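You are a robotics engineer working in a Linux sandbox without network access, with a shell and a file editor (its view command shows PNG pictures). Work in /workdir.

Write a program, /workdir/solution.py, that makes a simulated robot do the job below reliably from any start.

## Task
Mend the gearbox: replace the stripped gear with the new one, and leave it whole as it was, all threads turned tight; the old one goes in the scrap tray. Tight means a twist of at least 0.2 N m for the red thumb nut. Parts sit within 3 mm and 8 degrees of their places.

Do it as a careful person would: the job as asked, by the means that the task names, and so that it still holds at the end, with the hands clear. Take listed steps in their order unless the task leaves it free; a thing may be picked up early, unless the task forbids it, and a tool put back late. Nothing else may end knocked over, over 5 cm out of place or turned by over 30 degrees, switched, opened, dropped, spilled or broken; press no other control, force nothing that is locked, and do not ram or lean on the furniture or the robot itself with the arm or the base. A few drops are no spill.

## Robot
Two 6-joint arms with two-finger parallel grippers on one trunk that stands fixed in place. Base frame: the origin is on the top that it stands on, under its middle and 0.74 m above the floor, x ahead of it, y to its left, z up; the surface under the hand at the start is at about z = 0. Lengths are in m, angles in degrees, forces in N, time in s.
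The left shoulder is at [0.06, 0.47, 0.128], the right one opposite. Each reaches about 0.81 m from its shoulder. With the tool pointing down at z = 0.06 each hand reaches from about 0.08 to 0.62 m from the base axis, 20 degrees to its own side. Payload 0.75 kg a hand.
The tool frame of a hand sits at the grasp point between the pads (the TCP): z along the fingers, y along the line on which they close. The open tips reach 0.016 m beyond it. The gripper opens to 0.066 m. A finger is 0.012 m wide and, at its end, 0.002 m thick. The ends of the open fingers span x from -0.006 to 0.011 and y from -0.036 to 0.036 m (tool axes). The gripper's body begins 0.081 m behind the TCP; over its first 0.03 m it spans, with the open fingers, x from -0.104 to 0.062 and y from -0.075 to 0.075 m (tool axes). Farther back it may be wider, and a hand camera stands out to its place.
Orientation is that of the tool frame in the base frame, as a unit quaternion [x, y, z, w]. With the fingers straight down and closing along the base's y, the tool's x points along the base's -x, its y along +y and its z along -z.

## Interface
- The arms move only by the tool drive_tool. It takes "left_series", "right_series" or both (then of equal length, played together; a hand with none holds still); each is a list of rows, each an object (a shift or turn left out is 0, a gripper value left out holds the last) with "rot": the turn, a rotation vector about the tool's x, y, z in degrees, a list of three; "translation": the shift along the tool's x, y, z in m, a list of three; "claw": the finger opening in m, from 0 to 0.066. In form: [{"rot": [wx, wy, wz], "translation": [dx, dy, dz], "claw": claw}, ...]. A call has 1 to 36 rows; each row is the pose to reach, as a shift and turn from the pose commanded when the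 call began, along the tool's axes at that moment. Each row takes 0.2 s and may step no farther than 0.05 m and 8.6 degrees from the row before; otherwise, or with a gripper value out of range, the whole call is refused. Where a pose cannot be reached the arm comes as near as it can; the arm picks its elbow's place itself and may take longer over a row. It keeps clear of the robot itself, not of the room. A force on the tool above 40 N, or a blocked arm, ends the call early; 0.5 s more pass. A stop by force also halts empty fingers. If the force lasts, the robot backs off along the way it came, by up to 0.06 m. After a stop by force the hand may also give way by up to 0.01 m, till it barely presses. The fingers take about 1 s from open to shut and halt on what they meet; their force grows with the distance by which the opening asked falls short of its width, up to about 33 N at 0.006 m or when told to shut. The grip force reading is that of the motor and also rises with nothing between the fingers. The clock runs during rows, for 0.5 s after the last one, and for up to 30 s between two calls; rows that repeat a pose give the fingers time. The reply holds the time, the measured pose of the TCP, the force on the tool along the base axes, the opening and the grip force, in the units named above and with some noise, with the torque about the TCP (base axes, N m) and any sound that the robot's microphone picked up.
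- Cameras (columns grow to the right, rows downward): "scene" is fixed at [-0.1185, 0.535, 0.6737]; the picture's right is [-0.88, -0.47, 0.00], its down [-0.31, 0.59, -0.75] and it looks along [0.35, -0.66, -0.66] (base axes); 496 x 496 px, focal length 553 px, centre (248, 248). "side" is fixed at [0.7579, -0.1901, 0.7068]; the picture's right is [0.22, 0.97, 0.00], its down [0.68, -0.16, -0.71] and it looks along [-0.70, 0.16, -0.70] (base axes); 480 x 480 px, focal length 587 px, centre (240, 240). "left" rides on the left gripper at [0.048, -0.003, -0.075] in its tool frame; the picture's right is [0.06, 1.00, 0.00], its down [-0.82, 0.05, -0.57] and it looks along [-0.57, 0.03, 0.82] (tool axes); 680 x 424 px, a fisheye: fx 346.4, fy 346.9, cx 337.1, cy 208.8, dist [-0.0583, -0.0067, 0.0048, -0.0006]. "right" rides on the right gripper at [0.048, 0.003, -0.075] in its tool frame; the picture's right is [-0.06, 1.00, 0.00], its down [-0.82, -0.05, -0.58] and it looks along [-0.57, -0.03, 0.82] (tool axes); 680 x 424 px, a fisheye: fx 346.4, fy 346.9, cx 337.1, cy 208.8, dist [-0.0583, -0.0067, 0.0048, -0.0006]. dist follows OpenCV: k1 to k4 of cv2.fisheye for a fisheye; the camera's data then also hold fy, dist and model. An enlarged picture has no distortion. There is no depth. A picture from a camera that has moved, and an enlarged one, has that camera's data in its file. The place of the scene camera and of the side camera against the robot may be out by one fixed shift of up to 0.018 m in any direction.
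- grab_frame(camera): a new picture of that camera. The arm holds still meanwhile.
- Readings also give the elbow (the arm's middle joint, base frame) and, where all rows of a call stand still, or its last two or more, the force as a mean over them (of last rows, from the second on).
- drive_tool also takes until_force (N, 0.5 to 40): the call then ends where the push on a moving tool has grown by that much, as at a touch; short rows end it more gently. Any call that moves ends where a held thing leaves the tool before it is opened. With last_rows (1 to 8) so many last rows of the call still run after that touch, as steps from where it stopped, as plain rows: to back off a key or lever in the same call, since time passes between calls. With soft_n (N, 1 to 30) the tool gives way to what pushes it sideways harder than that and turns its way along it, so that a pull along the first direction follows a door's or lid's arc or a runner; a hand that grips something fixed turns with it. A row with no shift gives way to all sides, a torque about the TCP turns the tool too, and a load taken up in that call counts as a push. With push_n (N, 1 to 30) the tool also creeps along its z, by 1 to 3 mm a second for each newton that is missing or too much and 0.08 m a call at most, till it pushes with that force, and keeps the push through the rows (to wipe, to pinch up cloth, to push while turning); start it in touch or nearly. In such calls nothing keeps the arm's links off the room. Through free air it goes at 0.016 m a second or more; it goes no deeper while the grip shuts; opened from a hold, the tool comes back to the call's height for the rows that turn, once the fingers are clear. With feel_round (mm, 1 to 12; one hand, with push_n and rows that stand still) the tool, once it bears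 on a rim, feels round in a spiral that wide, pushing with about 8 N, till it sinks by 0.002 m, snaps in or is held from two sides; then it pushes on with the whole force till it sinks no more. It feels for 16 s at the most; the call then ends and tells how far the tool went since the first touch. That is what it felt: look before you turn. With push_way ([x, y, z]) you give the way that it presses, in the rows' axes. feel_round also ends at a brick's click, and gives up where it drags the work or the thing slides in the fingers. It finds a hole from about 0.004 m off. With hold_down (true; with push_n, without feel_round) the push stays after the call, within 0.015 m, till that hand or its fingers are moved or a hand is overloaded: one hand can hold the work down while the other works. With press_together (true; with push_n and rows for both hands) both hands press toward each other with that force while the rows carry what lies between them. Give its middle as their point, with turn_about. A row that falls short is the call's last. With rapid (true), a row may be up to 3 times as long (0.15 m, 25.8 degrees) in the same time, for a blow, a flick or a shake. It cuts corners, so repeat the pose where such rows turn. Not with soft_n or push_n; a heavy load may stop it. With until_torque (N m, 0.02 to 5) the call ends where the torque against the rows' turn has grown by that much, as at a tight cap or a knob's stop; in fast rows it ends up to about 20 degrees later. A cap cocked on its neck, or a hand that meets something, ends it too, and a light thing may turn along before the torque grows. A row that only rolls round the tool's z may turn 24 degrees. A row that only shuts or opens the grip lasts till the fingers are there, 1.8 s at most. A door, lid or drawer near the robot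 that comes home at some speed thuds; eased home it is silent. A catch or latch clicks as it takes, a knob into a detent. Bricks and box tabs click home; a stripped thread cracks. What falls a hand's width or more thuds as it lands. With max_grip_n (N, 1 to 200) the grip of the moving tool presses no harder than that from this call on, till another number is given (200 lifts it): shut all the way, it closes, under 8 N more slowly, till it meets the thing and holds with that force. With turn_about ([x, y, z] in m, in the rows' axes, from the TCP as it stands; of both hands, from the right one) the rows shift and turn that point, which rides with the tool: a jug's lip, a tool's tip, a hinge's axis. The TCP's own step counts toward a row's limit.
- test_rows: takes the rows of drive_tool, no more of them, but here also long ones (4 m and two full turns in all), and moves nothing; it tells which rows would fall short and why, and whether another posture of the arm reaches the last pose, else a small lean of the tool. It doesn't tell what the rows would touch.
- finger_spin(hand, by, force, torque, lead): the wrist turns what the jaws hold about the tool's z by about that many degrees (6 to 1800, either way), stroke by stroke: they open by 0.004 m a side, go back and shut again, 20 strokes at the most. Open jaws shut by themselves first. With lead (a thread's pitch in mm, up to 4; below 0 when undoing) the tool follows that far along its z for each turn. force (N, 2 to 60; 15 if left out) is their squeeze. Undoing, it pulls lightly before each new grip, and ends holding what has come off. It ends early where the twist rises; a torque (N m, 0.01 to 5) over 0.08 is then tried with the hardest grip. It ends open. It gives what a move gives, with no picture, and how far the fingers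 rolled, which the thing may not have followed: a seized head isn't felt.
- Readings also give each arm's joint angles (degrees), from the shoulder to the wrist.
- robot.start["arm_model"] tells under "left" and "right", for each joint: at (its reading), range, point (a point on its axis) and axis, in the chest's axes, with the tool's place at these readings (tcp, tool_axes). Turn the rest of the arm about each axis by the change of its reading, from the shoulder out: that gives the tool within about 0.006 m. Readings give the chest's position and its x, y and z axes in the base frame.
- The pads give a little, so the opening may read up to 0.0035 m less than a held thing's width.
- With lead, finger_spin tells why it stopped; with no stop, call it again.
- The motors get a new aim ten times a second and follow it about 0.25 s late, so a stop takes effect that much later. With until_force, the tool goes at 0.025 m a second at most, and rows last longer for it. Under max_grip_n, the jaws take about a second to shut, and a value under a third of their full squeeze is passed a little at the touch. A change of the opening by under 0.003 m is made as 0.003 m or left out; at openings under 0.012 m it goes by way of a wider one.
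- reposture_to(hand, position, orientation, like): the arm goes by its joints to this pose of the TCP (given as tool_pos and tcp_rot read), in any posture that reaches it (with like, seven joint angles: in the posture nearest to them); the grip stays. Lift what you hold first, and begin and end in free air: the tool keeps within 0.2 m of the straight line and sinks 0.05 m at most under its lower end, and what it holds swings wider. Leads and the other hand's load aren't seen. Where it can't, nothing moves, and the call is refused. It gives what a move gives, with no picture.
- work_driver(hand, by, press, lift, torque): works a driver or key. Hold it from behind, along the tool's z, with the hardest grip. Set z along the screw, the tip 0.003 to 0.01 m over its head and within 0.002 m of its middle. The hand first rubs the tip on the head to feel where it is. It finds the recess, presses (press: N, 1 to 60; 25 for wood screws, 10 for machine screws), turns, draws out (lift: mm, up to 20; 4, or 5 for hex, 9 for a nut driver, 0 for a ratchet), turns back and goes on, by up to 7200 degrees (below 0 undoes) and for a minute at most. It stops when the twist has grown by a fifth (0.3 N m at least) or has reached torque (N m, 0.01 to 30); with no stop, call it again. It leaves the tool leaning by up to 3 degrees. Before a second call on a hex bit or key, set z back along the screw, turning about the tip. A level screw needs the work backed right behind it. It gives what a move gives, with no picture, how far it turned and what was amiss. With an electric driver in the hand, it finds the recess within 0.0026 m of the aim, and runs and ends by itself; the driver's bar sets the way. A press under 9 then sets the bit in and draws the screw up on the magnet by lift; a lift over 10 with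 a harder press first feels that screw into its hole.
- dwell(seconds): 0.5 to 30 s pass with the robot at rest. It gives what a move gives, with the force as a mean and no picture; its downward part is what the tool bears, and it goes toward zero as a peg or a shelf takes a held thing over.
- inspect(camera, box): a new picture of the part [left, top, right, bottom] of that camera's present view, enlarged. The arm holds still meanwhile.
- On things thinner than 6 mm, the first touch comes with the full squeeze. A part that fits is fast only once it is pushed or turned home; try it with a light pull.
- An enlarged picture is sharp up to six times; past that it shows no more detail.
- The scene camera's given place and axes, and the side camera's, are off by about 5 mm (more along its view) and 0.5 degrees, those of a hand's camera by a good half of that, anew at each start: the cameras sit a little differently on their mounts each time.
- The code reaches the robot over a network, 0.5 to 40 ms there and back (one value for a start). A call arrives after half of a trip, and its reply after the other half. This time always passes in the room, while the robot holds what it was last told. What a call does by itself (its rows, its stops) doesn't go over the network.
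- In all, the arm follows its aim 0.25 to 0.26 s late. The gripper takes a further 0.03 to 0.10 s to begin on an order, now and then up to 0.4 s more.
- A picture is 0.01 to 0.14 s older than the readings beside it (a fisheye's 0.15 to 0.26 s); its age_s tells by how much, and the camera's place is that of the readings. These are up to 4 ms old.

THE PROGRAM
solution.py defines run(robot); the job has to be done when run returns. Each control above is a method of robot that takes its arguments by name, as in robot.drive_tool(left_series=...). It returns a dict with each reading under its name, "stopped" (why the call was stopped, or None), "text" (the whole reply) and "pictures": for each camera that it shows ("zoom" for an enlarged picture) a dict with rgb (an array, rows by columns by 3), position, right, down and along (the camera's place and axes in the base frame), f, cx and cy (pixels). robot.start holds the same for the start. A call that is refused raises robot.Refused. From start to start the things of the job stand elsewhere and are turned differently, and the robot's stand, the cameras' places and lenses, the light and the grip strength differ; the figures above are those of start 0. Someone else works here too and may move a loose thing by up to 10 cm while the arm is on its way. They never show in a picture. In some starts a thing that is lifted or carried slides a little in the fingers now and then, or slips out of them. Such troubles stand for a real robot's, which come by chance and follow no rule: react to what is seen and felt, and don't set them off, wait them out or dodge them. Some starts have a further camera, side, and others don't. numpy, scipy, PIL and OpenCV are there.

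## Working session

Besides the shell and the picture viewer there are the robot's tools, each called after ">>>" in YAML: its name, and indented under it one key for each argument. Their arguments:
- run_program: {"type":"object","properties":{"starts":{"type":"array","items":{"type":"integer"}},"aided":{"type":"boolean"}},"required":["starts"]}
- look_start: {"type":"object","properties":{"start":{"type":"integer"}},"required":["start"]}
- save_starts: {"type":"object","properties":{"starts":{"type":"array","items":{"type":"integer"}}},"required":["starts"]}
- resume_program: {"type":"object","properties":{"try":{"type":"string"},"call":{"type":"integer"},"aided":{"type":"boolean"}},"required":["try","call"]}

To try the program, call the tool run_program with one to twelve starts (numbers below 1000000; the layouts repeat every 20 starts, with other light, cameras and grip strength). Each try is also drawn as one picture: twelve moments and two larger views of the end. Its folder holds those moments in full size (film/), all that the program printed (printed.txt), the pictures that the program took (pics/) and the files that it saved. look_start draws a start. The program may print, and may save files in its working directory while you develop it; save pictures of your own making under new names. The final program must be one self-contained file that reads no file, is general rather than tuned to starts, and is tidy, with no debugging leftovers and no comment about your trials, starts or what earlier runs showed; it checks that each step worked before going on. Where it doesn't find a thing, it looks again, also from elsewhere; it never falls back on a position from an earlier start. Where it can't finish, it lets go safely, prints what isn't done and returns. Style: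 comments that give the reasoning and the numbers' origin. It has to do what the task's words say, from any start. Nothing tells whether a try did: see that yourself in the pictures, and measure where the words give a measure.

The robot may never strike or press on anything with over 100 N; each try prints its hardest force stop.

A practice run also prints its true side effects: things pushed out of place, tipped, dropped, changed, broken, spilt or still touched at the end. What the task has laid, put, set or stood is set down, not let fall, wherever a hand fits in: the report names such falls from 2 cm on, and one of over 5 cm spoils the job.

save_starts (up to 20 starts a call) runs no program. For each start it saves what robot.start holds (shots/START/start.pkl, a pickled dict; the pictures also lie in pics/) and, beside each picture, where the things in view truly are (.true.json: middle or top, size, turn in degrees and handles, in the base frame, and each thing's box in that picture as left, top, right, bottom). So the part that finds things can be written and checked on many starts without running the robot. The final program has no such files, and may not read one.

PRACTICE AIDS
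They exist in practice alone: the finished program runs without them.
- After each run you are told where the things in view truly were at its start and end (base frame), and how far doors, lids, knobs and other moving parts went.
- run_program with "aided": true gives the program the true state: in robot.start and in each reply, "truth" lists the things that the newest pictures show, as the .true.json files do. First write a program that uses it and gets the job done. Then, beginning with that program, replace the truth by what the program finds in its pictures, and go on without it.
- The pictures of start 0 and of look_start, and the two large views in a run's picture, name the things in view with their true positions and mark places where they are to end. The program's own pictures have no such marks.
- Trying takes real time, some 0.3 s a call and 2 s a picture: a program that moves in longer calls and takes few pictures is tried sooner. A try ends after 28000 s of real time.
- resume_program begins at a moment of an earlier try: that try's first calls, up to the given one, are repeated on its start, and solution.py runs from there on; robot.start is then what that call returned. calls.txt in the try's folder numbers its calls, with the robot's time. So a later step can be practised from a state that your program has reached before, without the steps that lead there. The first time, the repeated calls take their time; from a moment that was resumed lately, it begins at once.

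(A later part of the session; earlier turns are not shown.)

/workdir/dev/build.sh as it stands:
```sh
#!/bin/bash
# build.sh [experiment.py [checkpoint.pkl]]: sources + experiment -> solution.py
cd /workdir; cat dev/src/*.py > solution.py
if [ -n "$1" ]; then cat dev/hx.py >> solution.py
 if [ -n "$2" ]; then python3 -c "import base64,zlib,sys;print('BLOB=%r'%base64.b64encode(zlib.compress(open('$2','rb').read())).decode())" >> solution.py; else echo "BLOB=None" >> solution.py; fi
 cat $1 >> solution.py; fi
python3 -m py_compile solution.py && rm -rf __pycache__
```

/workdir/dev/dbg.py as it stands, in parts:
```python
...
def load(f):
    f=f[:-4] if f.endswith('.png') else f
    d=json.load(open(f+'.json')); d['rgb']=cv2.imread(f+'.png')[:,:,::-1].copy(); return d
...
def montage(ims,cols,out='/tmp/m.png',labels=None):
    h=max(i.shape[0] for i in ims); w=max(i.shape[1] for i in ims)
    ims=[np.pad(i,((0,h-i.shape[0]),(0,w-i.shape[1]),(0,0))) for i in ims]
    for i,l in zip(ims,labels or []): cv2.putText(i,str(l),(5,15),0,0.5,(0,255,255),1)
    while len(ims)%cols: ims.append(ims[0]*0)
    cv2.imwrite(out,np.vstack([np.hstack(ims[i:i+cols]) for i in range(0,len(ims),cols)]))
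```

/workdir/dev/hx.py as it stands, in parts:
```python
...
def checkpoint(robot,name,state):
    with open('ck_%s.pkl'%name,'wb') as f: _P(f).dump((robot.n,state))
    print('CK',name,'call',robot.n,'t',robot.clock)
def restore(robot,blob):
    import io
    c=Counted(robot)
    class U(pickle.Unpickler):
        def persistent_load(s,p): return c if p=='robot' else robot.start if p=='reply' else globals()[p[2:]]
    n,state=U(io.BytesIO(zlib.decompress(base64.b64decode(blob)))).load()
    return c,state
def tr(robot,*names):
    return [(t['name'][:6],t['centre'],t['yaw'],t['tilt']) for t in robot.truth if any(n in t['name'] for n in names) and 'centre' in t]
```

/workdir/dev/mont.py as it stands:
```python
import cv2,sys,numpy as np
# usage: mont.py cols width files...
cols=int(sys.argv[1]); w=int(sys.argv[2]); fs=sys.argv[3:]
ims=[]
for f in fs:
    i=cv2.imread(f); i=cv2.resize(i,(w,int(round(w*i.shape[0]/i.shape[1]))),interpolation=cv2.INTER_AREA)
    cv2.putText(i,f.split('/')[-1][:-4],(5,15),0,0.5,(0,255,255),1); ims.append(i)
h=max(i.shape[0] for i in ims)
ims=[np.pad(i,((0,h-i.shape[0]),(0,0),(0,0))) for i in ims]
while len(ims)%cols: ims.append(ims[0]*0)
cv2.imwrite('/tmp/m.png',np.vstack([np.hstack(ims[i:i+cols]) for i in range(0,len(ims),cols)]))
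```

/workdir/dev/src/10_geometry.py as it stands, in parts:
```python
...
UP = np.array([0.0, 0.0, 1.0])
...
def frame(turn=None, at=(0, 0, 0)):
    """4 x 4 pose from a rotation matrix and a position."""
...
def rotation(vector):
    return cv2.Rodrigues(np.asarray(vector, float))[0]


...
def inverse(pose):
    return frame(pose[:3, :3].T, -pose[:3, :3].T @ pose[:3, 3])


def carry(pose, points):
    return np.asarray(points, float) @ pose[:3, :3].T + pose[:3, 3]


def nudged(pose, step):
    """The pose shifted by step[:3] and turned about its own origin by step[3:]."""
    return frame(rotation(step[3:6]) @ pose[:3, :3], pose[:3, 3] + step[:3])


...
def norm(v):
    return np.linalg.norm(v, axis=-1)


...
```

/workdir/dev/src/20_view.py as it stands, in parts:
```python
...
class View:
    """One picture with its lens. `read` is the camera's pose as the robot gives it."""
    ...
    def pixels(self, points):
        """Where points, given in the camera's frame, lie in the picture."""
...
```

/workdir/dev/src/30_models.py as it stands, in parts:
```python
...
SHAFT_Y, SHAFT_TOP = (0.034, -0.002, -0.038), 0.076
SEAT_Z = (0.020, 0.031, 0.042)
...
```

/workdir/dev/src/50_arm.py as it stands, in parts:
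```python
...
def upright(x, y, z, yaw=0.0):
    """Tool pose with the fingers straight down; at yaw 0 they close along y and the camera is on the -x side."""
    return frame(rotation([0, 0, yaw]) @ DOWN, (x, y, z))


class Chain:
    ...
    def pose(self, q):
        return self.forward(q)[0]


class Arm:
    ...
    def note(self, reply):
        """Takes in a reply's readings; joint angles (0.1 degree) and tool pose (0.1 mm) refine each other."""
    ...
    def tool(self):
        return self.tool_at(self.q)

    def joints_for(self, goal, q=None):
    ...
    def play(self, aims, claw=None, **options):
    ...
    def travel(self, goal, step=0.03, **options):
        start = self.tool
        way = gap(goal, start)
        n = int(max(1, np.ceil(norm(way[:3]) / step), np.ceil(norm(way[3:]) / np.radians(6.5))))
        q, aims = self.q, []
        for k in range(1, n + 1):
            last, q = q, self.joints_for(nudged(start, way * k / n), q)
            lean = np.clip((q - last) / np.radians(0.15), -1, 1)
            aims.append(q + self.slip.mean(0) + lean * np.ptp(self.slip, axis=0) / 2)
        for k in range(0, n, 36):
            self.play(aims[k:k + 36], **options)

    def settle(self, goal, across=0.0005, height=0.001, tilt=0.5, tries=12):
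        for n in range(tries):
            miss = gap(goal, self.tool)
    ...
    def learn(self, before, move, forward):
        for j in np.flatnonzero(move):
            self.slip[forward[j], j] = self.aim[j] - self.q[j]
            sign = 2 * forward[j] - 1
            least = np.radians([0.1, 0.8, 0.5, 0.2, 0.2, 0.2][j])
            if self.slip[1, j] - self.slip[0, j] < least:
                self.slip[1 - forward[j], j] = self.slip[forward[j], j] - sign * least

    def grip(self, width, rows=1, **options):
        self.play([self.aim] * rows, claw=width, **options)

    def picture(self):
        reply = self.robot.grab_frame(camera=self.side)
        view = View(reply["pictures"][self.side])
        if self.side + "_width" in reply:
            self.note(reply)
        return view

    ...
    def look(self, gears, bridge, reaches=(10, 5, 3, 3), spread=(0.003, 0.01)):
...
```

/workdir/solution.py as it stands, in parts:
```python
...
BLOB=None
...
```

>>> run_program:
  starts: [12]

```text
start 12: the program ran to its end; ended at 0 s after 16 calls; force stops 0; side effects: none; picture: runs/015_start12/film.png
truly, at the start (base frame, m): new gear middle [0.12, -0.255, 0.011], turned 164.0 degrees; middle gear middle [0.1, -0.102, 0.042], turned -90.0 degrees; output gear middle [0.1, -0.138, 0.053], turned -90.0 degrees; bearing bridge middle [0.1, -0.1, 0.07], turned -90.0 degrees; red thumb nut middle [0.1, -0.016, 0.081], turned -90.0 degrees; red thumb nut middle [0.1, -0.184, 0.081], turned -90.0 degrees; stripped gear middle [0.1, -0.066, 0.031], turned -90.0 degrees; scrap tray top [0.182, 0.135, 0.004], turned -96.0 degrees; parts bin middle [0.35, 0.45, 0.043], turned -92.0 degrees; limit switch middle [0.422, 0.405, 0.013],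 turned -89.0 degrees; limit switch middle [0.334, 0.409, 0.013], turned -94.0 degrees; limit switch middle [0.278, 0.495, 0.013], turned -90.0 degrees; limit switch middle [0.275, 0.41, 0.013], turned -93.0 degrees; leaflet middle [0.36, -0.117, 0.133], turned -91.0 degrees; hex bolt middle [0.337, -0.616, 0.009], turned -90.0 degrees; hex bolt middle [0.36, -0.616, 0.009], turned -86.0 degrees
truly, at the end (base frame, m): new gear middle [0.12, -0.255, 0.011], turned 164.0 degrees; middle gear middle [0.1, -0.102, 0.042], turned -90.0 degrees; output gear middle [0.1, -0.138, 0.053], turned -90.0 degrees; bearing bridge middle [0.1, -0.1, 0.07], turned -90.0 degrees; red thumb nut middle [0.1, -0.016, 0.081], turned -90.0 degrees; red thumb nut middle [0.1, -0.184, 0.081], turned -90.0 degrees; stripped gear middle [0.1, -0.066, 0.031], turned -90.0 degrees; scrap tray top [0.182, 0.135, 0.004], turned -96.0 degrees; parts bin middle [0.35, 0.45, 0.043], turned -92.0 degrees; limit switch middle [0.422, 0.405, 0.013], turned -89.0 degrees; limit switch middle [0.334, 0.409, 0.013], turned -94.0 degrees; limit switch middle [0.278, 0.495, 0.013], turned -90.0 degrees; limit switch middle [0.275, 0.41, 0.013], turned -93.0 degrees; leaflet middle [0.36, -0.117, 0.133], turned -91.0 degrees; hex bolt middle [0.337, -0.616, 0.009], turned -90.0 degrees; hex bolt middle [0.36, -0.616, 0.009], turned -86.0 degrees
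by [-11.0, 11.0, 0.0] degrees about the base axes)
right 0.032 -0.095 0.03 right hand would fall short: row 1 (row 1: the arm would meet the robot's body; short by 0.158 m and 0.0 degrees; no clear posture reaches the last pose from here)
right 0.075 -0.027 0.06 right hand would fall short: row 1 (row 1: the arm would meet the robot's body; short by 0.131 m and 0.0 degrees; no clear posture reaches the last pose from here; it does with the tool turned by [0.0, 30.0, 0.0] degrees about the base axes)
right 0 -0.2 0.06 right hand would fall short: row 1 (row 1: the arm would meet the robot's body; short by 0.149 m and 0.0 degrees; no clear posture reaches the last pose from here)
right -0.05 -0.2 0.06 right hand would fall short: row 1 (row 1: the arm would meet the robot's body; short by 0.2 m and 0.0 degrees; no clear posture reaches the last pose from here)
left 0.1 -0.184 0.09 left hand would fall short: row 1 (row 1: the arm would meet the robot's body; short by 0.189 m and 0.0 degrees; no clear posture reaches the last pose from here)
left 0.1 -0.1 0.09 left hand would fall short: row 1 (row 1: the arm would meet the robot's body; short by 0.148 m and 0.0 degrees; no clear posture reaches the last pose from here)
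left 0.1 -0.016 0.09 left hand would fall short: row 1 (row 1: the arm would meet the robot's body; short by 0.11 m and 0.0 degrees; no clear posture reaches the last pose from here; it does with the tool turned by [-21.0, 21.0, 0.0] degrees about the base axes)
left 0.15 -0.05 0.09 left hand would fall short: row 1 (row 1: the arm would meet the robot's body; short by 0.054 m and 0.0 degrees; no clear posture reaches the last pose from here; it does with the tool turned by [-11.0, 11.0, 0.0] degrees about the base axes)
left 0.032 -0.095 0.03 left hand would fall short: row 1 (row 1: the arm would meet the robot's body; short by 0.232 m and 0.0 degrees; no clear posture reaches the last pose from here)
left 0.075 -0.027 0.06 left hand would fall short: row 1 (row 1: the arm would meet the robot's body; short by 0.147 m and 0.0 degrees; no clear posture reaches the last pose from here)
left 0 -0.2 0.06 left hand would fall short: row 1 (row 1: the arm would meet the robot's body; short by 0.318 m and 0.0 degrees; no clear posture reaches the last pose from here)
left -0.05 -0.2 0.06 left hand would fall short: row 1 (row 1: the arm would meet the robot's body; short by 0.371 m and 0.0 degrees; no clear posture reaches the last pose from here)
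```

```bash
cd /workdir; head -6 runs/015_start12/printed.txt; python3 - <<'EOF'
import pickle
for s in (0,1,8,12):
    d=pickle.load(open(f'shots/{s}/start.pkl','rb'))
    print(s,d['arm_model']['right']['point'][0],d['chest position'],d['right_joint angles'],d['left_joint angles'],d['right_tool_pos'],d['left_tool_pos'], d['arm_model']['right']['point'][1],d['arm_model']['left']['point'][1])
EOF
python3 dev/mont.py 3 520 shots/{12,8,1}/pics/000_scene.png $(ls shots/{12,8,1,7,11,14}/pics/000_side.png 2>/dev/null)
```

```text
[[-175.0, 175.0], [-104.0, 70.0], [0.0, 0.0], [2.0, 178.0], [-175.0, 175.0], [-105.0, 126.0], [-175.0, 175.0]]
right 0.1 -0.184 0.09 right hand would fall short: row 1 (row 1: the arm would meet the robot's body; short by 0.037 m and 0.0 degrees; no clear posture reaches the last pose from here; it does with the tool turned by [-11.0, 11.0, 0.0] degrees about the base axes)
right 0.1 -0.1 0.09 right hand would fall short: row 1 (row 1: the arm would meet the robot's body; short by 0.067 m and 0.0 degrees; no clear posture reaches the last pose from here; it does with the tool turned by [0.0, 15.0, 0.0] degrees about the base axes)
right 0.1 -0.016 0.09 right hand would fall short: row 1 (row 1: the arm would meet the robot's body; short by 0.101 m and 0.0 degrees; no clear posture reaches the last pose from here; it does with the tool turned by [0.0, 30.0, 0.0] degrees about the base axes)
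right 0.15 -0.05 0.09 right hand would fall short: row 1 (row 1: the arm would meet the robot's body; short by 0.016 m and 0.0 degrees; no clear posture reaches the last pose from here; it does with the tool turned by [-11.0, 11.0, 0.0] degrees about the base axes)
right 0.032 -0.095 0.03 right hand would fall short: row 1 (row 1: the arm would meet the robot's body; short by 0.158 m and 0.0 degrees; no clear posture reaches the last pose from here)
0 [0.06, -0.47, -0.048] [-0.0, 0.0001, 0.1279] [49.8, 4.7, 0.0, 81.5, 0.0, 94.4, 49.6] [51.6, 16.1, 0.0, 65.9, 0.0, 98.8, 51.5] [0.3061, -0.179, 0.2426] [0.33, 0.1291, 0.242] [0.06, -0.47, 0.0] [0.06, 0.47, 0.0]
1 [0.06, -0.47, -0.048] [0.0001, 0.0001, 0.1281] [0.1, -3.9, 0.0, 99.0, -0.1, 85.5, 0.1] [18.4, -24.7, 0.0, 102.3, -0.1, 102.6, 18.4] [0.3959, -0.47, 0.205] [0.2698, 0.4006, 0.2898] [0.06, -0.47, 0.0] [0.06, 0.47, 0.0]
8 [0.06, -0.47, -0.048] [0.0, 0.0002, 0.1278] [53.6, 27.2, 0.0, 48.7, 0.0, 104.9, 53.4] [49.9, 5.2, 0.0, 80.9, 0.0, 94.7, 49.8] [0.3439, -0.0853, 0.2405] [0.3074, 0.1766, 0.2423] [0.06, -0.47, 0.0] [0.06, 0.47, 0.0]
12 [0.06, -0.47, -0.048] [-0.0002, 0.0001, 0.1281] [27.3, -14.3, 0.0, 95.8, 0.0, 99.0, 27.2] [0.1, -3.4, 0.0, 85.2, -0.1, 98.7, 0.1] [0.3077, -0.3422, 0.2783] [0.3968, 0.4695, 0.2743] [0.06, -0.47, 0.0] [0.06, 0.47, 0.0]
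```

View /tmp/m.png

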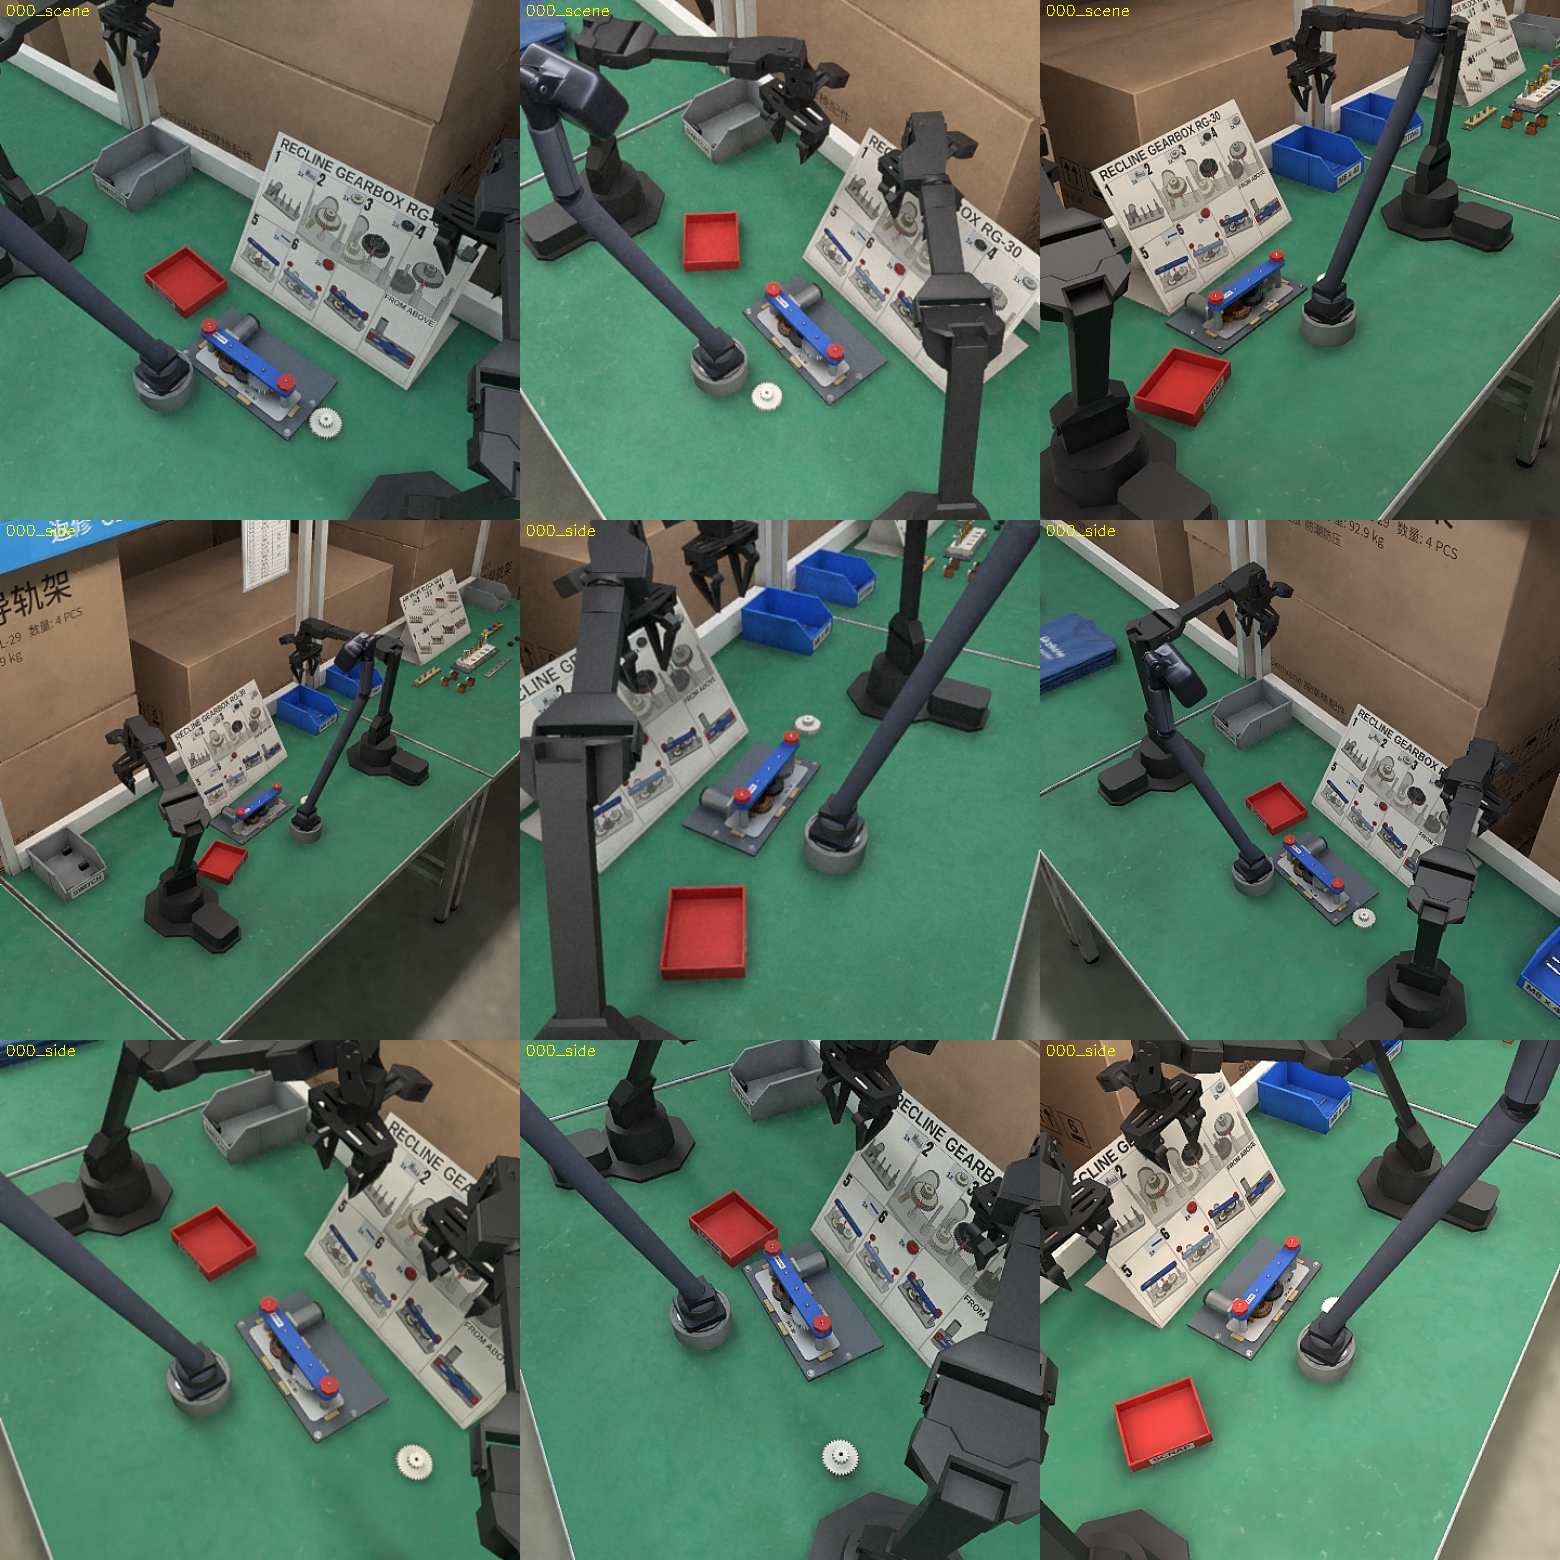

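```bash
cd /workdir; python3 - <<'EOF'
import re
s=open('dev/src/50_arm.py').read()
s=s.replace("""        for k in range(0, n, 36):
            self.play(aims[k:k + 36], **options)
""","""        for k in range(0, n, 36):
            before = self.play(aims[k:k + 36], **options)
        if not self.reply["stopped"]:
            self.learn(before, np.abs(lean) >= 1, (lean > 0).astype(int))
""")
open('dev/src/50_arm.py','w').write(s)
EOF
cat > dev/e4.py <<'EOF'
R=np.radians
def go(a,x,y,z,yaw,tol=.002,**k):
    a.travel(upright(x,y,z,R(yaw)),**k); a.settle(upright(x,y,z,R(yaw)),tol,max(tol,.001))
def setdown(a,x,y,z,yaw,opening):
    go(a,x,y,z+.012,yaw)
    a.travel(upright(x,y,z-.008,R(yaw)),step=.002,until_force=5); print('  down',(a.tool[:3,3]*1e3).round(1),z,a.force)
    a.grip(opening); a.travel(upright(x,y,.13,R(yaw)))
def run(robot):
    robot,a=restore(robot,BLOB)
    go(a,0,0,.11,90)
    go(a,0,0,.080,90,.0007,step=.008,claw=.045); a.picture()
    a.grip(0); print(a.width,a.force); a.travel(upright(0,0,.115,R(90)),step=.004); a.picture(); print(tr(robot,'bridge'),a.tool[:3,3])
    go(a,-.075,-.01,.125,90); a.picture(); print(tr(robot,'bridge'),a.tool[:3,3])
    setdown(a,-.075,-.01,.016,90,.042); a.picture(); print(tr(robot,'bridge'))
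    checkpoint(robot,'bridgeoff',a)
    for i,park in ((2,(-.04,-.23)),(1,(-.11,-.24)),(0,(.03,-.16))):
        y=SHAFT_Y[i]; z=SEAT_Z[i]+.0115+.016
        go(a,0,y,.14,0); a.look(i+1,False)
        go(a,0,y-.004,.11,90,claw=.03); a.picture()
        go(a,0,y-.004,z,90,.0007,step=.008); a.picture()
        a.grip(0); print(a.width,a.force); a.picture()
        a.travel(upright(0,y-.004,.125,R(90)),step=.004); a.picture(); print(tr(robot,'gear'),a.tool[:3,3],a.force,a.width)
        go(a,*park,.125,90); a.picture()
        setdown(a,*park,.0275,90,.034); a.picture(); print(tr(robot,'gear'))
        checkpoint(robot,'gearoff%d'%i,a)
EOF
dev/build.sh dev/e4.py runs/012_start0/ck_nutsoff.pkl
```

```text
(no output)
```

>>> resume_program:
  try: "runs/012_start0"
  call: 129
  aided: true

```text
start 0: the program ran to its end; ended at 337 s after 117 calls; force stops 0; side effects: none; picture: runs/016_start0/film.png
truly, at the start (base frame, m): new gear middle [0.281, -0.282, 0.011], turned -120.0 degrees; middle gear middle [0.25, -0.052, 0.042], turned -90.0 degrees; output gear middle [0.25, -0.088, 0.053], turned -90.0 degrees; bearing bridge middle [0.25, -0.05, 0.07], turned -90.0 degrees; red thumb nut middle [0.25, 0.034, 0.081], turned -90.0 degrees; red thumb nut middle [0.25, -0.134, 0.081], turned -90.0 degrees; stripped gear middle [0.25, -0.016, 0.031], turned -90.0 degrees; scrap tray top [0.233, 0.209, 0.004], turned -72.0 degrees; leaflet middle [0.47, -0.124, 0.133], turned -86.0 degrees; scrap tray middle [0.233, 0.209, 0.015], turned -72.0 degrees; gearbox case middle [0.281, -0.05, 0.05], turned -90.0 degrees
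truly, at the end (base frame, m): new gear middle [0.281, -0.282, 0.011], turned -120.0 degrees; middle gear middle [0.137, -0.288, 0.011], turned -95.0 degrees; output gear middle [0.209, -0.279, 0.011], turned -90.0 degrees; bearing bridge middle [0.175, -0.058, 0.005], turned -90.0 degrees; red thumb nut middle [0.179, -0.208, 0.008], turned 170.0 degrees; red thumb nut middle [0.13, -0.202, 0.008], turned 169.0 degrees; stripped gear middle [0.278, -0.205, 0.011], turned -93.0 degrees; scrap tray top [0.233, 0.209, 0.004], turned -72.0 degrees; leaflet middle [0.47, -0.124, 0.133], turned -86.0 degrees; gearbox case middle [0.281, -0.05, 0.05], turned -90.0 degrees; scrap tray middle [0.233, 0.209, 0.015], turned -72.0 degrees
[ -5.1 -12.1   0. ]
[('new ge', [0.281, -0.282, 0.011], -120.0, 0), ('middle', [0.25, -0.053, 0.042], -90.0, 0), ('output', [0.248, -0.092, 0.105], -90.0, 1), ('stripp', [0.25, -0.016, 0.031], -90.0, 0), ('gearbo', [0.281, -0.05, 0.05], -90.0, 0)] [-0.001 -0.043  0.122] [ 0.   0.2 -8.6] 0.0177
STOP stopped in row 7 (right hand): the force on the tool changed by as much as was asked; the commanded pose now lies on the row's line, as far along as the tool got
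  down [ -39.2 -231.2   28.5] 0.0275 [ 0.6  0.5 -1.8]
[('new ge', [0.281, -0.282, 0.011], -120.0, 0), ('middle', [0.25, -0.053, 0.042], -90.0, 0), ('output', [0.209, -0.279, 0.011], -90.0, 0), ('stripp', [0.25, -0.016, 0.031], -90.0, 0), ('gearbo', [0.281, -0.05, 0.05], -90.0, 0)]
CK gearoff2 call 50 t 268.1
 look [ 1.4  0.2 -5.3] [-0.5  0.2 -0.1] 438 0.99 tool [  1.5  -2.7 133.9]
0.019 [ 1.2 -2.3 -0.2]
[('new ge', [0.281, -0.282, 0.011], -120.0, 0), ('middle', [0.25, -0.052, 0.111], -97.0, 0), ('output', [0.209, -0.279, 0.011], -90.0, 0), ('stripp', [0.25, -0.016, 0.031], -90.0, 0), ('gearbo', [0.281, -0.05, 0.05], -90.0, 0)] [ 0.002 -0.006  0.127] [ 0.1 -0.7 -7.1] 0.019
STOP stopped in row 4 (right hand): the force on the tool changed by as much as was asked; the commanded pose now lies on the row's line, as far along as the tool got
  down [-111.1 -242.4   33.9] 0.0275 [ 0.2  0.5 -4.6]
[('new ge', [0.281, -0.282, 0.011], -120.0, 0), ('middle', [0.137, -0.288, 0.011], -95.0, 0), ('output', [0.209, -0.279, 0.011], -90.0, 0), ('stripp', [0.25, -0.016, 0.031], -90.0, 0), ('gearbo', [0.281, -0.05, 0.05], -90.0, 0)]
CK gearoff1 call 76 t 296.4
 look [-1.7 -0.5  1.4] [-0.2  0.  -0.2] 465 0.97 tool [ -0.2  34.  143. ]
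settle 9 [ 0.5  0.1 -0.1]
0.019 [ 0.  -1.8 -0.2]
[('new ge', [0.281, -0.282, 0.011], -120.0, 0), ('middle', [0.137, -0.288, 0.011], -95.0, 0), ('output', [0.209, -0.279, 0.011], -90.0, 0), ('stripp', [0.249, -0.018, 0.104], -94.0, 1), ('gearbo', [0.281, -0.05, 0.05], -90.0, 0)] [-0.001  0.028  0.121] [-1.  -1.5 -5.2] 0.019
STOP stopped in row 9 (right hand): the force on the tool changed by as much as was asked; the commanded pose now lies on the row's line, as far along as the tool got
  down [  30.3 -159.5   27.9] 0.0275 [-0.1  1.7  4. ]
[('new ge', [0.281, -0.282, 0.011], -120.0, 0), ('middle', [0.137, -0.288, 0.011], -95.0, 0), ('output', [0.209, -0.279, 0.011], -90.0, 0), ('stripp', [0.278, -0.205, 0.011], -93.0, 0), ('gearbo', [0.281, -0.05, 0.05], -90.0, 0)]
CK gearoff0 call 117 t 337.4
```

```bash
cd /workdir; ls runs/016_start0/pics/*.png | tr '\n' ' '; head -12 runs/016_start0/printed.txt | cut -c1-200; f=$(ls runs/016_start0/pics/*_right.png | tail -21 | head -20); python3 dev/mont.py 4 480 $f
```

```text
runs/016_start0/pics/161_right.png runs/016_start0/pics/174_right.png runs/016_start0/pics/177_right.png runs/016_start0/pics/181_right.png runs/016_start0/pics/188_right.png runs/016_start0/pics/191_right.png runs/016_start0/pics/194_right.png runs/016_start0/pics/199_right.png runs/016_start0/pics/201_right.png runs/016_start0/pics/203_right.png runs/016_start0/pics/208_right.png runs/016_start0/pics/215_right.png runs/016_start0/pics/219_right.png runs/016_start0/pics/222_right.png runs/016_start0/pics/226_right.png runs/016_start0/pics/229_right.png runs/016_start0/pics/231_right.png runs/016_start0/pics/236_right.png runs/016_start0/pics/242_right.png runs/016_start0/pics/252_right.png runs/016_start0/pics/255_right.png runs/016_start0/pics/267_right.png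 runs/016_start0/pics/269_right.png runs/016_start0/pics/271_right.png runs/016_start0/pics/277_right.png runs/016_start0/pics/286_right.png 0.0292 [-0.9 -0.1  5.3]
[('bearin', [0.25, -0.05, 0.101], -90.0, 0)] [0.001 0.    0.112]
[('bearin', [0.175, -0.059, 0.114], -90.0, 0)] [-0.075 -0.008  0.125]
STOP stopped in row 1 (right hand): the force on the tool changed by as much as was asked; the commanded pose now lies on the row's line, as far along as the tool got
  down [-73.9  -8.6  29.5] 0.016 [-0.6 -0.1 -0.9]
[('bearin', [0.175, -0.058, 0.005], -90.0, 0)]
CK bridgeoff call 25 t 241.8
 look [-0.7  0.6  1.6] [0.4 0.2 0.1] 425 0.98 tool [ -0.2 -39.  141.6]
0.0177 [ -5.1 -12.1   0. ]
[('new ge', [0.281, -0.282, 0.011], -120.0, 0), ('middle', [0.25, -0.053, 0.042], -90.0, 0), ('output', [0.248, -0.092, 0.105], -90.0, 1), ('stripp', [0.25, -0.016, 0.031], -90.0, 0), ('gearbo', [0.28
STOP stopped in row 7 (right hand): the force on the tool changed by as much as was asked; the commanded pose now lies on the row's line, as far along as the tool got
  down [ -39.2 -231.2   28.5] 0.0275 [ 0.6  0.5 -1.8]
```

View /tmp/m.png

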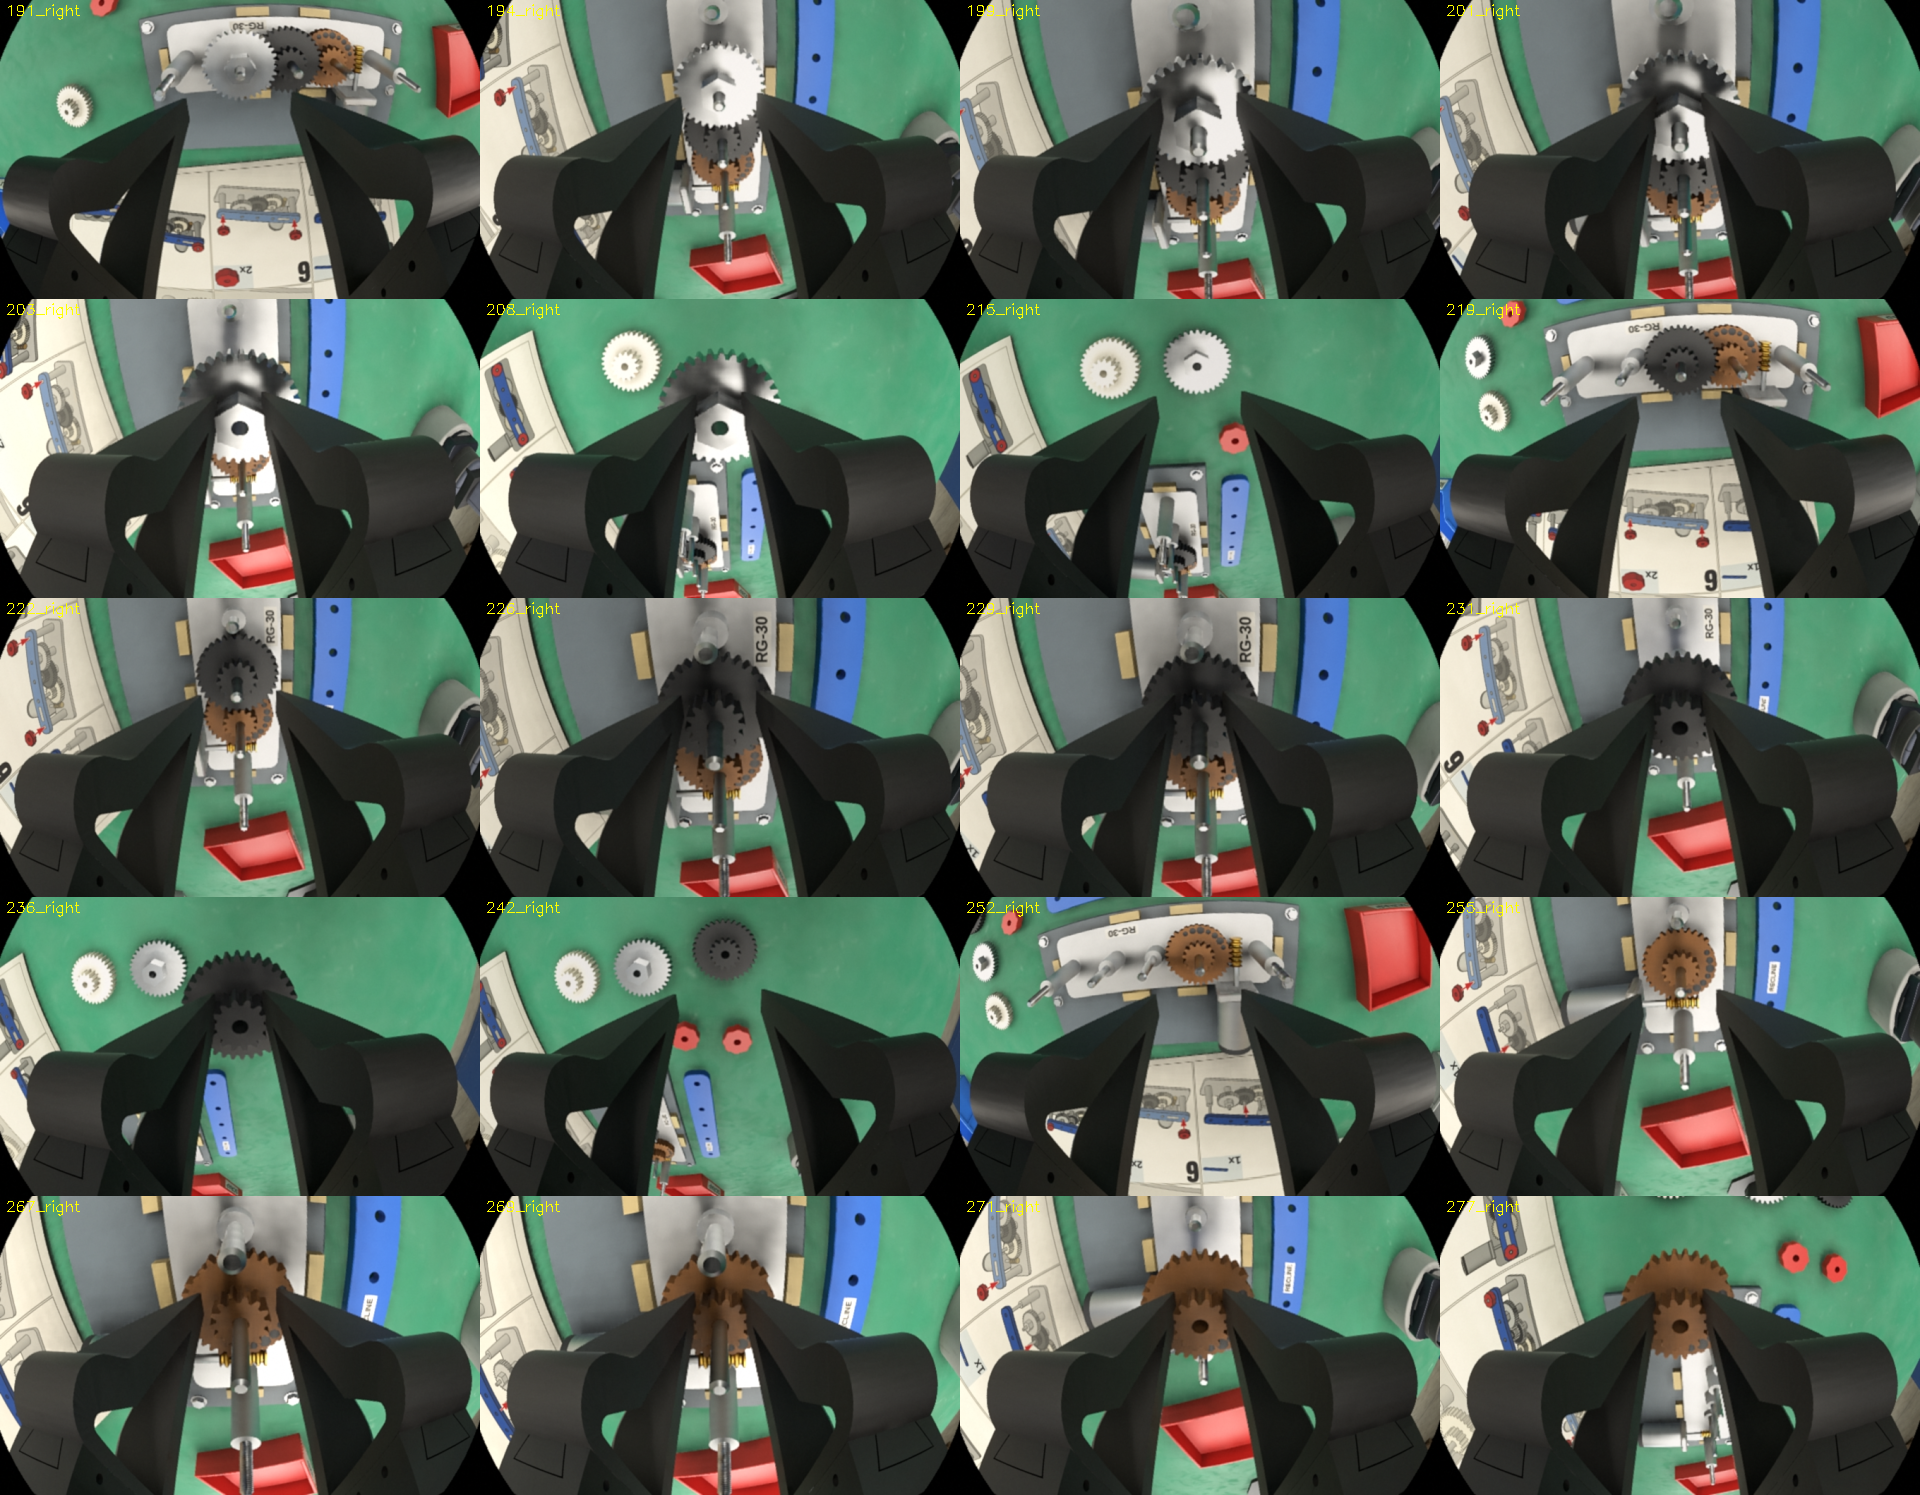

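```bash
cd /workdir; tail -2 runs/016_start0/calls.txt; sed -i 's/    return c,state/    c.n=n\n    return c,state/' dev/hx.py; cat > dev/e5.py <<'EOF'
R=np.radians
def run(robot):
    robot,a=restore(robot,BLOB)
    rng=np.random.default_rng(1)
    log=[]
    def shot(tag):
        r=robot.grab_frame(camera=a.side); a.note(r)
        log.append(dict(tag=tag,side=a.side,q=a.q.copy(),aim=a.aim.copy(),width=a.width,force=a.force,torque=r[a.side+'_torque'],pic=r['pictures'][a.side],tool=a.tool))
    a.travel(upright(0,0,.135,0),claw=.066); shot('small')
    for i in range(24):
        p=upright(*(np.r_[0,0,.135]+rng.uniform(-.006,.006,3)),R(rng.uniform(-3,3)))
        a.travel(p); shot('small')
    for i in range(30):
        yaw=R([-90,-45,0,45,90,135,180,135,90,45,0,-45][i%12]+rng.uniform(-15,15))
        p=nudged(upright(rng.uniform(-.04,.02),rng.uniform(-.09,.06),rng.uniform(.135,.2),yaw),np.r_[0,0,0,R(rng.uniform(-12,12)),R(rng.uniform(-3,12)),0])
        p[:3,3]+=p[:3,0]*rng.uniform(0,.04)*np.array([1,1,0])
        p[0,3]=max(p[0,3],-.05)
        a.travel(p); shot('big')
    a.travel(upright(0,-.02,.125,0)); 
    for yy in (-.084,-.038,-.002,.034,.084):
        a.travel(upright(-.03,yy-.0,.125,0)); shot('z')
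        r=robot.inspect(camera='right',box=[260,60,420,220]); log.append(dict(tag='zoom',pic=r['pictures']['zoom']))
    pickle.dump(log,open('log.pkl','wb'))
    # side views of the hand
    a.travel(upright(-.02,-.12,.2,0),claw=.03)
    sc=robot.start['pictures'].get('scene') or robot.grab_frame(camera='scene')['pictures']['scene']
    v=View(sc); at=np.r_[.21,-.13,.17]
    d=at-v.read[:3,3]; d/=norm(d); z=-UP+d*d[2]; z/=norm(z)
    out=[]
    for k,roll in enumerate((0,45,90,135,180)):
        x=rotation(z*R(roll))@np.cross(d,z)
        T=frame(np.c_[x,np.cross(z,x),z],at)
        if k==0:
            if abs(a.joints_for(a.base@T)[5])>2: print('wrist',a.joints_for(a.base@T))
        r=robot.reposture_to(hand='right',position=at.tolist(),orientation=Rotation.from_matrix(T[:3,:3]).as_quat().tolist())
        a.note(r); c=v.pixels(carry(inverse(v.read),at-.085*z))
        r=robot.inspect(camera='scene',box=[int(c[0]-90),int(c[1]-90),int(c[0]+90),int(c[1]+90)])
        out.append(dict(pic=r['pictures']['zoom'],tool=a.chain.pose(a.q),width=a.width))
        pickle.dump(out,open('hand.pkl','wb'))
EOF
dev/build.sh dev/e5.py runs/016_start0/ck_gearoff0.pkl
```

```text
245 337.4 s drive_tool
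246 337.5 s grab_frame
```

>>> resume_program:
  try: "runs/016_start0"
  call: 246

```text
start 0: the program crashed; ended at 341 s after 2 calls; force stops 0; side effects: none; picture: runs/017_start0/film.png
truly, at the start (base frame, m): new gear middle [0.281, -0.282, 0.011], turned -120.0 degrees; middle gear middle [0.25, -0.052, 0.042], turned -90.0 degrees; output gear middle [0.25, -0.088, 0.053], turned -90.0 degrees; bearing bridge middle [0.25, -0.05, 0.07], turned -90.0 degrees; red thumb nut middle [0.25, 0.034, 0.081], turned -90.0 degrees; red thumb nut middle [0.25, -0.134, 0.081], turned -90.0 degrees; stripped gear middle [0.25, -0.016, 0.031], turned -90.0 degrees; scrap tray top [0.233, 0.209, 0.004], turned -72.0 degrees; leaflet middle [0.47, -0.124, 0.133], turned -86.0 degrees; scrap tray middle [0.233, 0.209, 0.015], turned -72.0 degrees; gearbox case middle [0.281, -0.05, 0.05], turned -90.0 degrees
truly, at the end (base frame, m): new gear middle [0.281, -0.282, 0.011], turned -120.0 degrees; middle gear middle [0.137, -0.288, 0.011], turned -95.0 degrees; output gear middle [0.209, -0.279, 0.011], turned -90.0 degrees; bearing bridge middle [0.175, -0.058, 0.005], turned -90.0 degrees; red thumb nut middle [0.179, -0.208, 0.008], turned 170.0 degrees; red thumb nut middle [0.13, -0.202, 0.008], turned 169.0 degrees; stripped gear middle [0.278, -0.205, 0.011], turned -93.0 degrees; scrap tray top [0.233, 0.209, 0.004], turned -72.0 degrees; gearbox case middle [0.281, -0.05, 0.05], turned -90.0 degrees; leaflet middle [0.47, -0.124, 0.133], turned -86.0 degrees; scrap tray middle [0.233, 0.209, 0.015], turned -72.0 degrees
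Traceback (most recent call last):
  File "solution.py", line 555, in run
    a.travel(upright(0,0,.135,0),claw=.066); shot('small')
                                             ~~~~^^^^^^^^^
  File "solution.py", line 553, in shot
    r=robot.grab_frame(camera=a.side); a.note(r)
                                       ~~~~~~^^^
  File "solution.py", line 404, in note
    q = np.radians(reply[self.side + "_joint angles"])[Chain.JOINTS]
                   ~~~~~^^^^^^^^^^^^^^^^^^^^^^^^^^^^^
KeyError: 'right_joint angles'
```

```bash
cd /workdir; cat runs/016_start0/pics/191_right.json; python3 - <<'EOF'
s=open('dev/e5.py').read()
s=s.replace("r=robot.grab_frame(camera=a.side); a.note(r)","a.note(robot.dwell(seconds=.5)); r0=a.reply; r=robot.grab_frame(camera=a.side)\n        if not log: print(r.keys(),r['text'],r0['text'][-600:])").replace("torque=r[","torque=r0[")
open('dev/e5.py','w').write(s)
EOF
dev/build.sh dev/e5.py runs/016_start0/ck_gearoff0.pkl
```

```text
{"position": [0.198, -0.0848, 0.216], "right": [0.0389, 0.9988, 0.0308], "down": [0.8257, -0.0495, 0.5619], "along": [0.5627, 0.0036, -0.8267], "f": 346.4, "cx": 337.1, "cy": 208.8, "fy": 346.9, "dist": [-0.0583, -0.0067, 0.0048, -0.0006], "model": "fisheye", "age_s": 0.241}
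```

>>> resume_program:
  try: "runs/016_start0"
  call: 246

```text
start 0: the program ran to its end; ended at 510 s after 198 calls; force stops 0; side effects: none; picture: runs/018_start0/film.png
truly, at the start (base frame, m): new gear middle [0.281, -0.282, 0.011], turned -120.0 degrees; middle gear middle [0.25, -0.052, 0.042], turned -90.0 degrees; output gear middle [0.25, -0.088, 0.053], turned -90.0 degrees; bearing bridge middle [0.25, -0.05, 0.07], turned -90.0 degrees; red thumb nut middle [0.25, 0.034, 0.081], turned -90.0 degrees; red thumb nut middle [0.25, -0.134, 0.081], turned -90.0 degrees; stripped gear middle [0.25, -0.016, 0.031], turned -90.0 degrees; scrap tray top [0.233, 0.209, 0.004], turned -72.0 degrees; leaflet middle [0.47, -0.124, 0.133], turned -86.0 degrees; scrap tray middle [0.233, 0.209, 0.015], turned -72.0 degrees; gearbox case middle [0.281, -0.05, 0.05], turned -90.0 degrees
truly, at the end (base frame, m): new gear middle [0.281, -0.282, 0.011], turned -120.0 degrees; middle gear middle [0.137, -0.288, 0.011], turned -95.0 degrees; output gear middle [0.209, -0.279, 0.011], turned -90.0 degrees; bearing bridge middle [0.175, -0.058, 0.005], turned -90.0 degrees; red thumb nut middle [0.179, -0.208, 0.008], turned 170.0 degrees; red thumb nut middle [0.13, -0.202, 0.008], turned 169.0 degrees; stripped gear middle [0.278, -0.205, 0.011], turned -93.0 degrees; scrap tray top [0.233, 0.209, 0.004], turned -72.0 degrees; gearbox case middle [0.281, -0.05, 0.05], turned -90.0 degrees; leaflet middle [0.47, -0.124, 0.133], turned -86.0 degrees; scrap tray middle [0.233, 0.209, 0.015], turned -72.0 degrees
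dict_keys(['stopped', 'text', 'taken', 'pictures']) taken e: [0.03, -0.01, 0.01]
left_width: 0.066
left_gripper_force: 0.0
left_joint angles: [51.8, 15.5, 0.0, 66.0, -0.3, 98.7, 51.7]
left_elbow: [0.145, 0.362, 0.4012]
right_tool_pos: [0.2447, -0.0457, 0.1269]
right_tcp_rot: [-0.017, 1.0, 0.016, -0.017]
right_force: [-4.6, -10.6, -3.4]
right_mean force: [-4.39, -10.71, -2.91]
right_torque: [0.16, -0.09, 0.03]
right_width: 0.066
right_gripper_force: 0.0
right_joint angles: [65.4, 21.6, 0.0, 79.7, 2.6, 78.0, 62.8]
right_elbow: [0.1289, -0.319, 0.3851]
chest position: [-0.0, 0.0001, 0.1279]
chest axes: [[1.0, 0.0, 0.0], [0.0, 1.0, 0.0], [0.0, 0.0, 1.0]]
wrist [ 0.875 -0.111  2.019  0.678  1.057  3.235]
```

```bash
cd /workdir; cat > dev/hv.py <<'EOF'
exec(open('/workdir/dev/dbg.py').read())
H=pickle.load(open('/workdir/runs/018_start0/hand.pkl','rb'))
ims=[]
for h in H:
    v=View(h['pic']); im=(255*(np.clip(v.rgb[:,:,::-1],0,255)/255)**.5).astype('uint8').copy()
    print(v.size,h['width'])
    T=inverse(v.read)@h['tool']
    for p,c in (((0,0,0),(0,0,255)),((0.02,0,0),(255,0,0)),((0,0.02,0),(0,255,255))):
        cv2.circle(im,tuple(v.pixels(carry(T,p)).astype(int)),3,c,-1)
    ims.append(im)
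montage(ims,3)
EOF
python3 dev/hv.py
```

```text
[496 496] 0.0299
[496 496] 0.0299
[496 496] 0.0299
[496 496] 0.0299
[496 496] 0.0299
```

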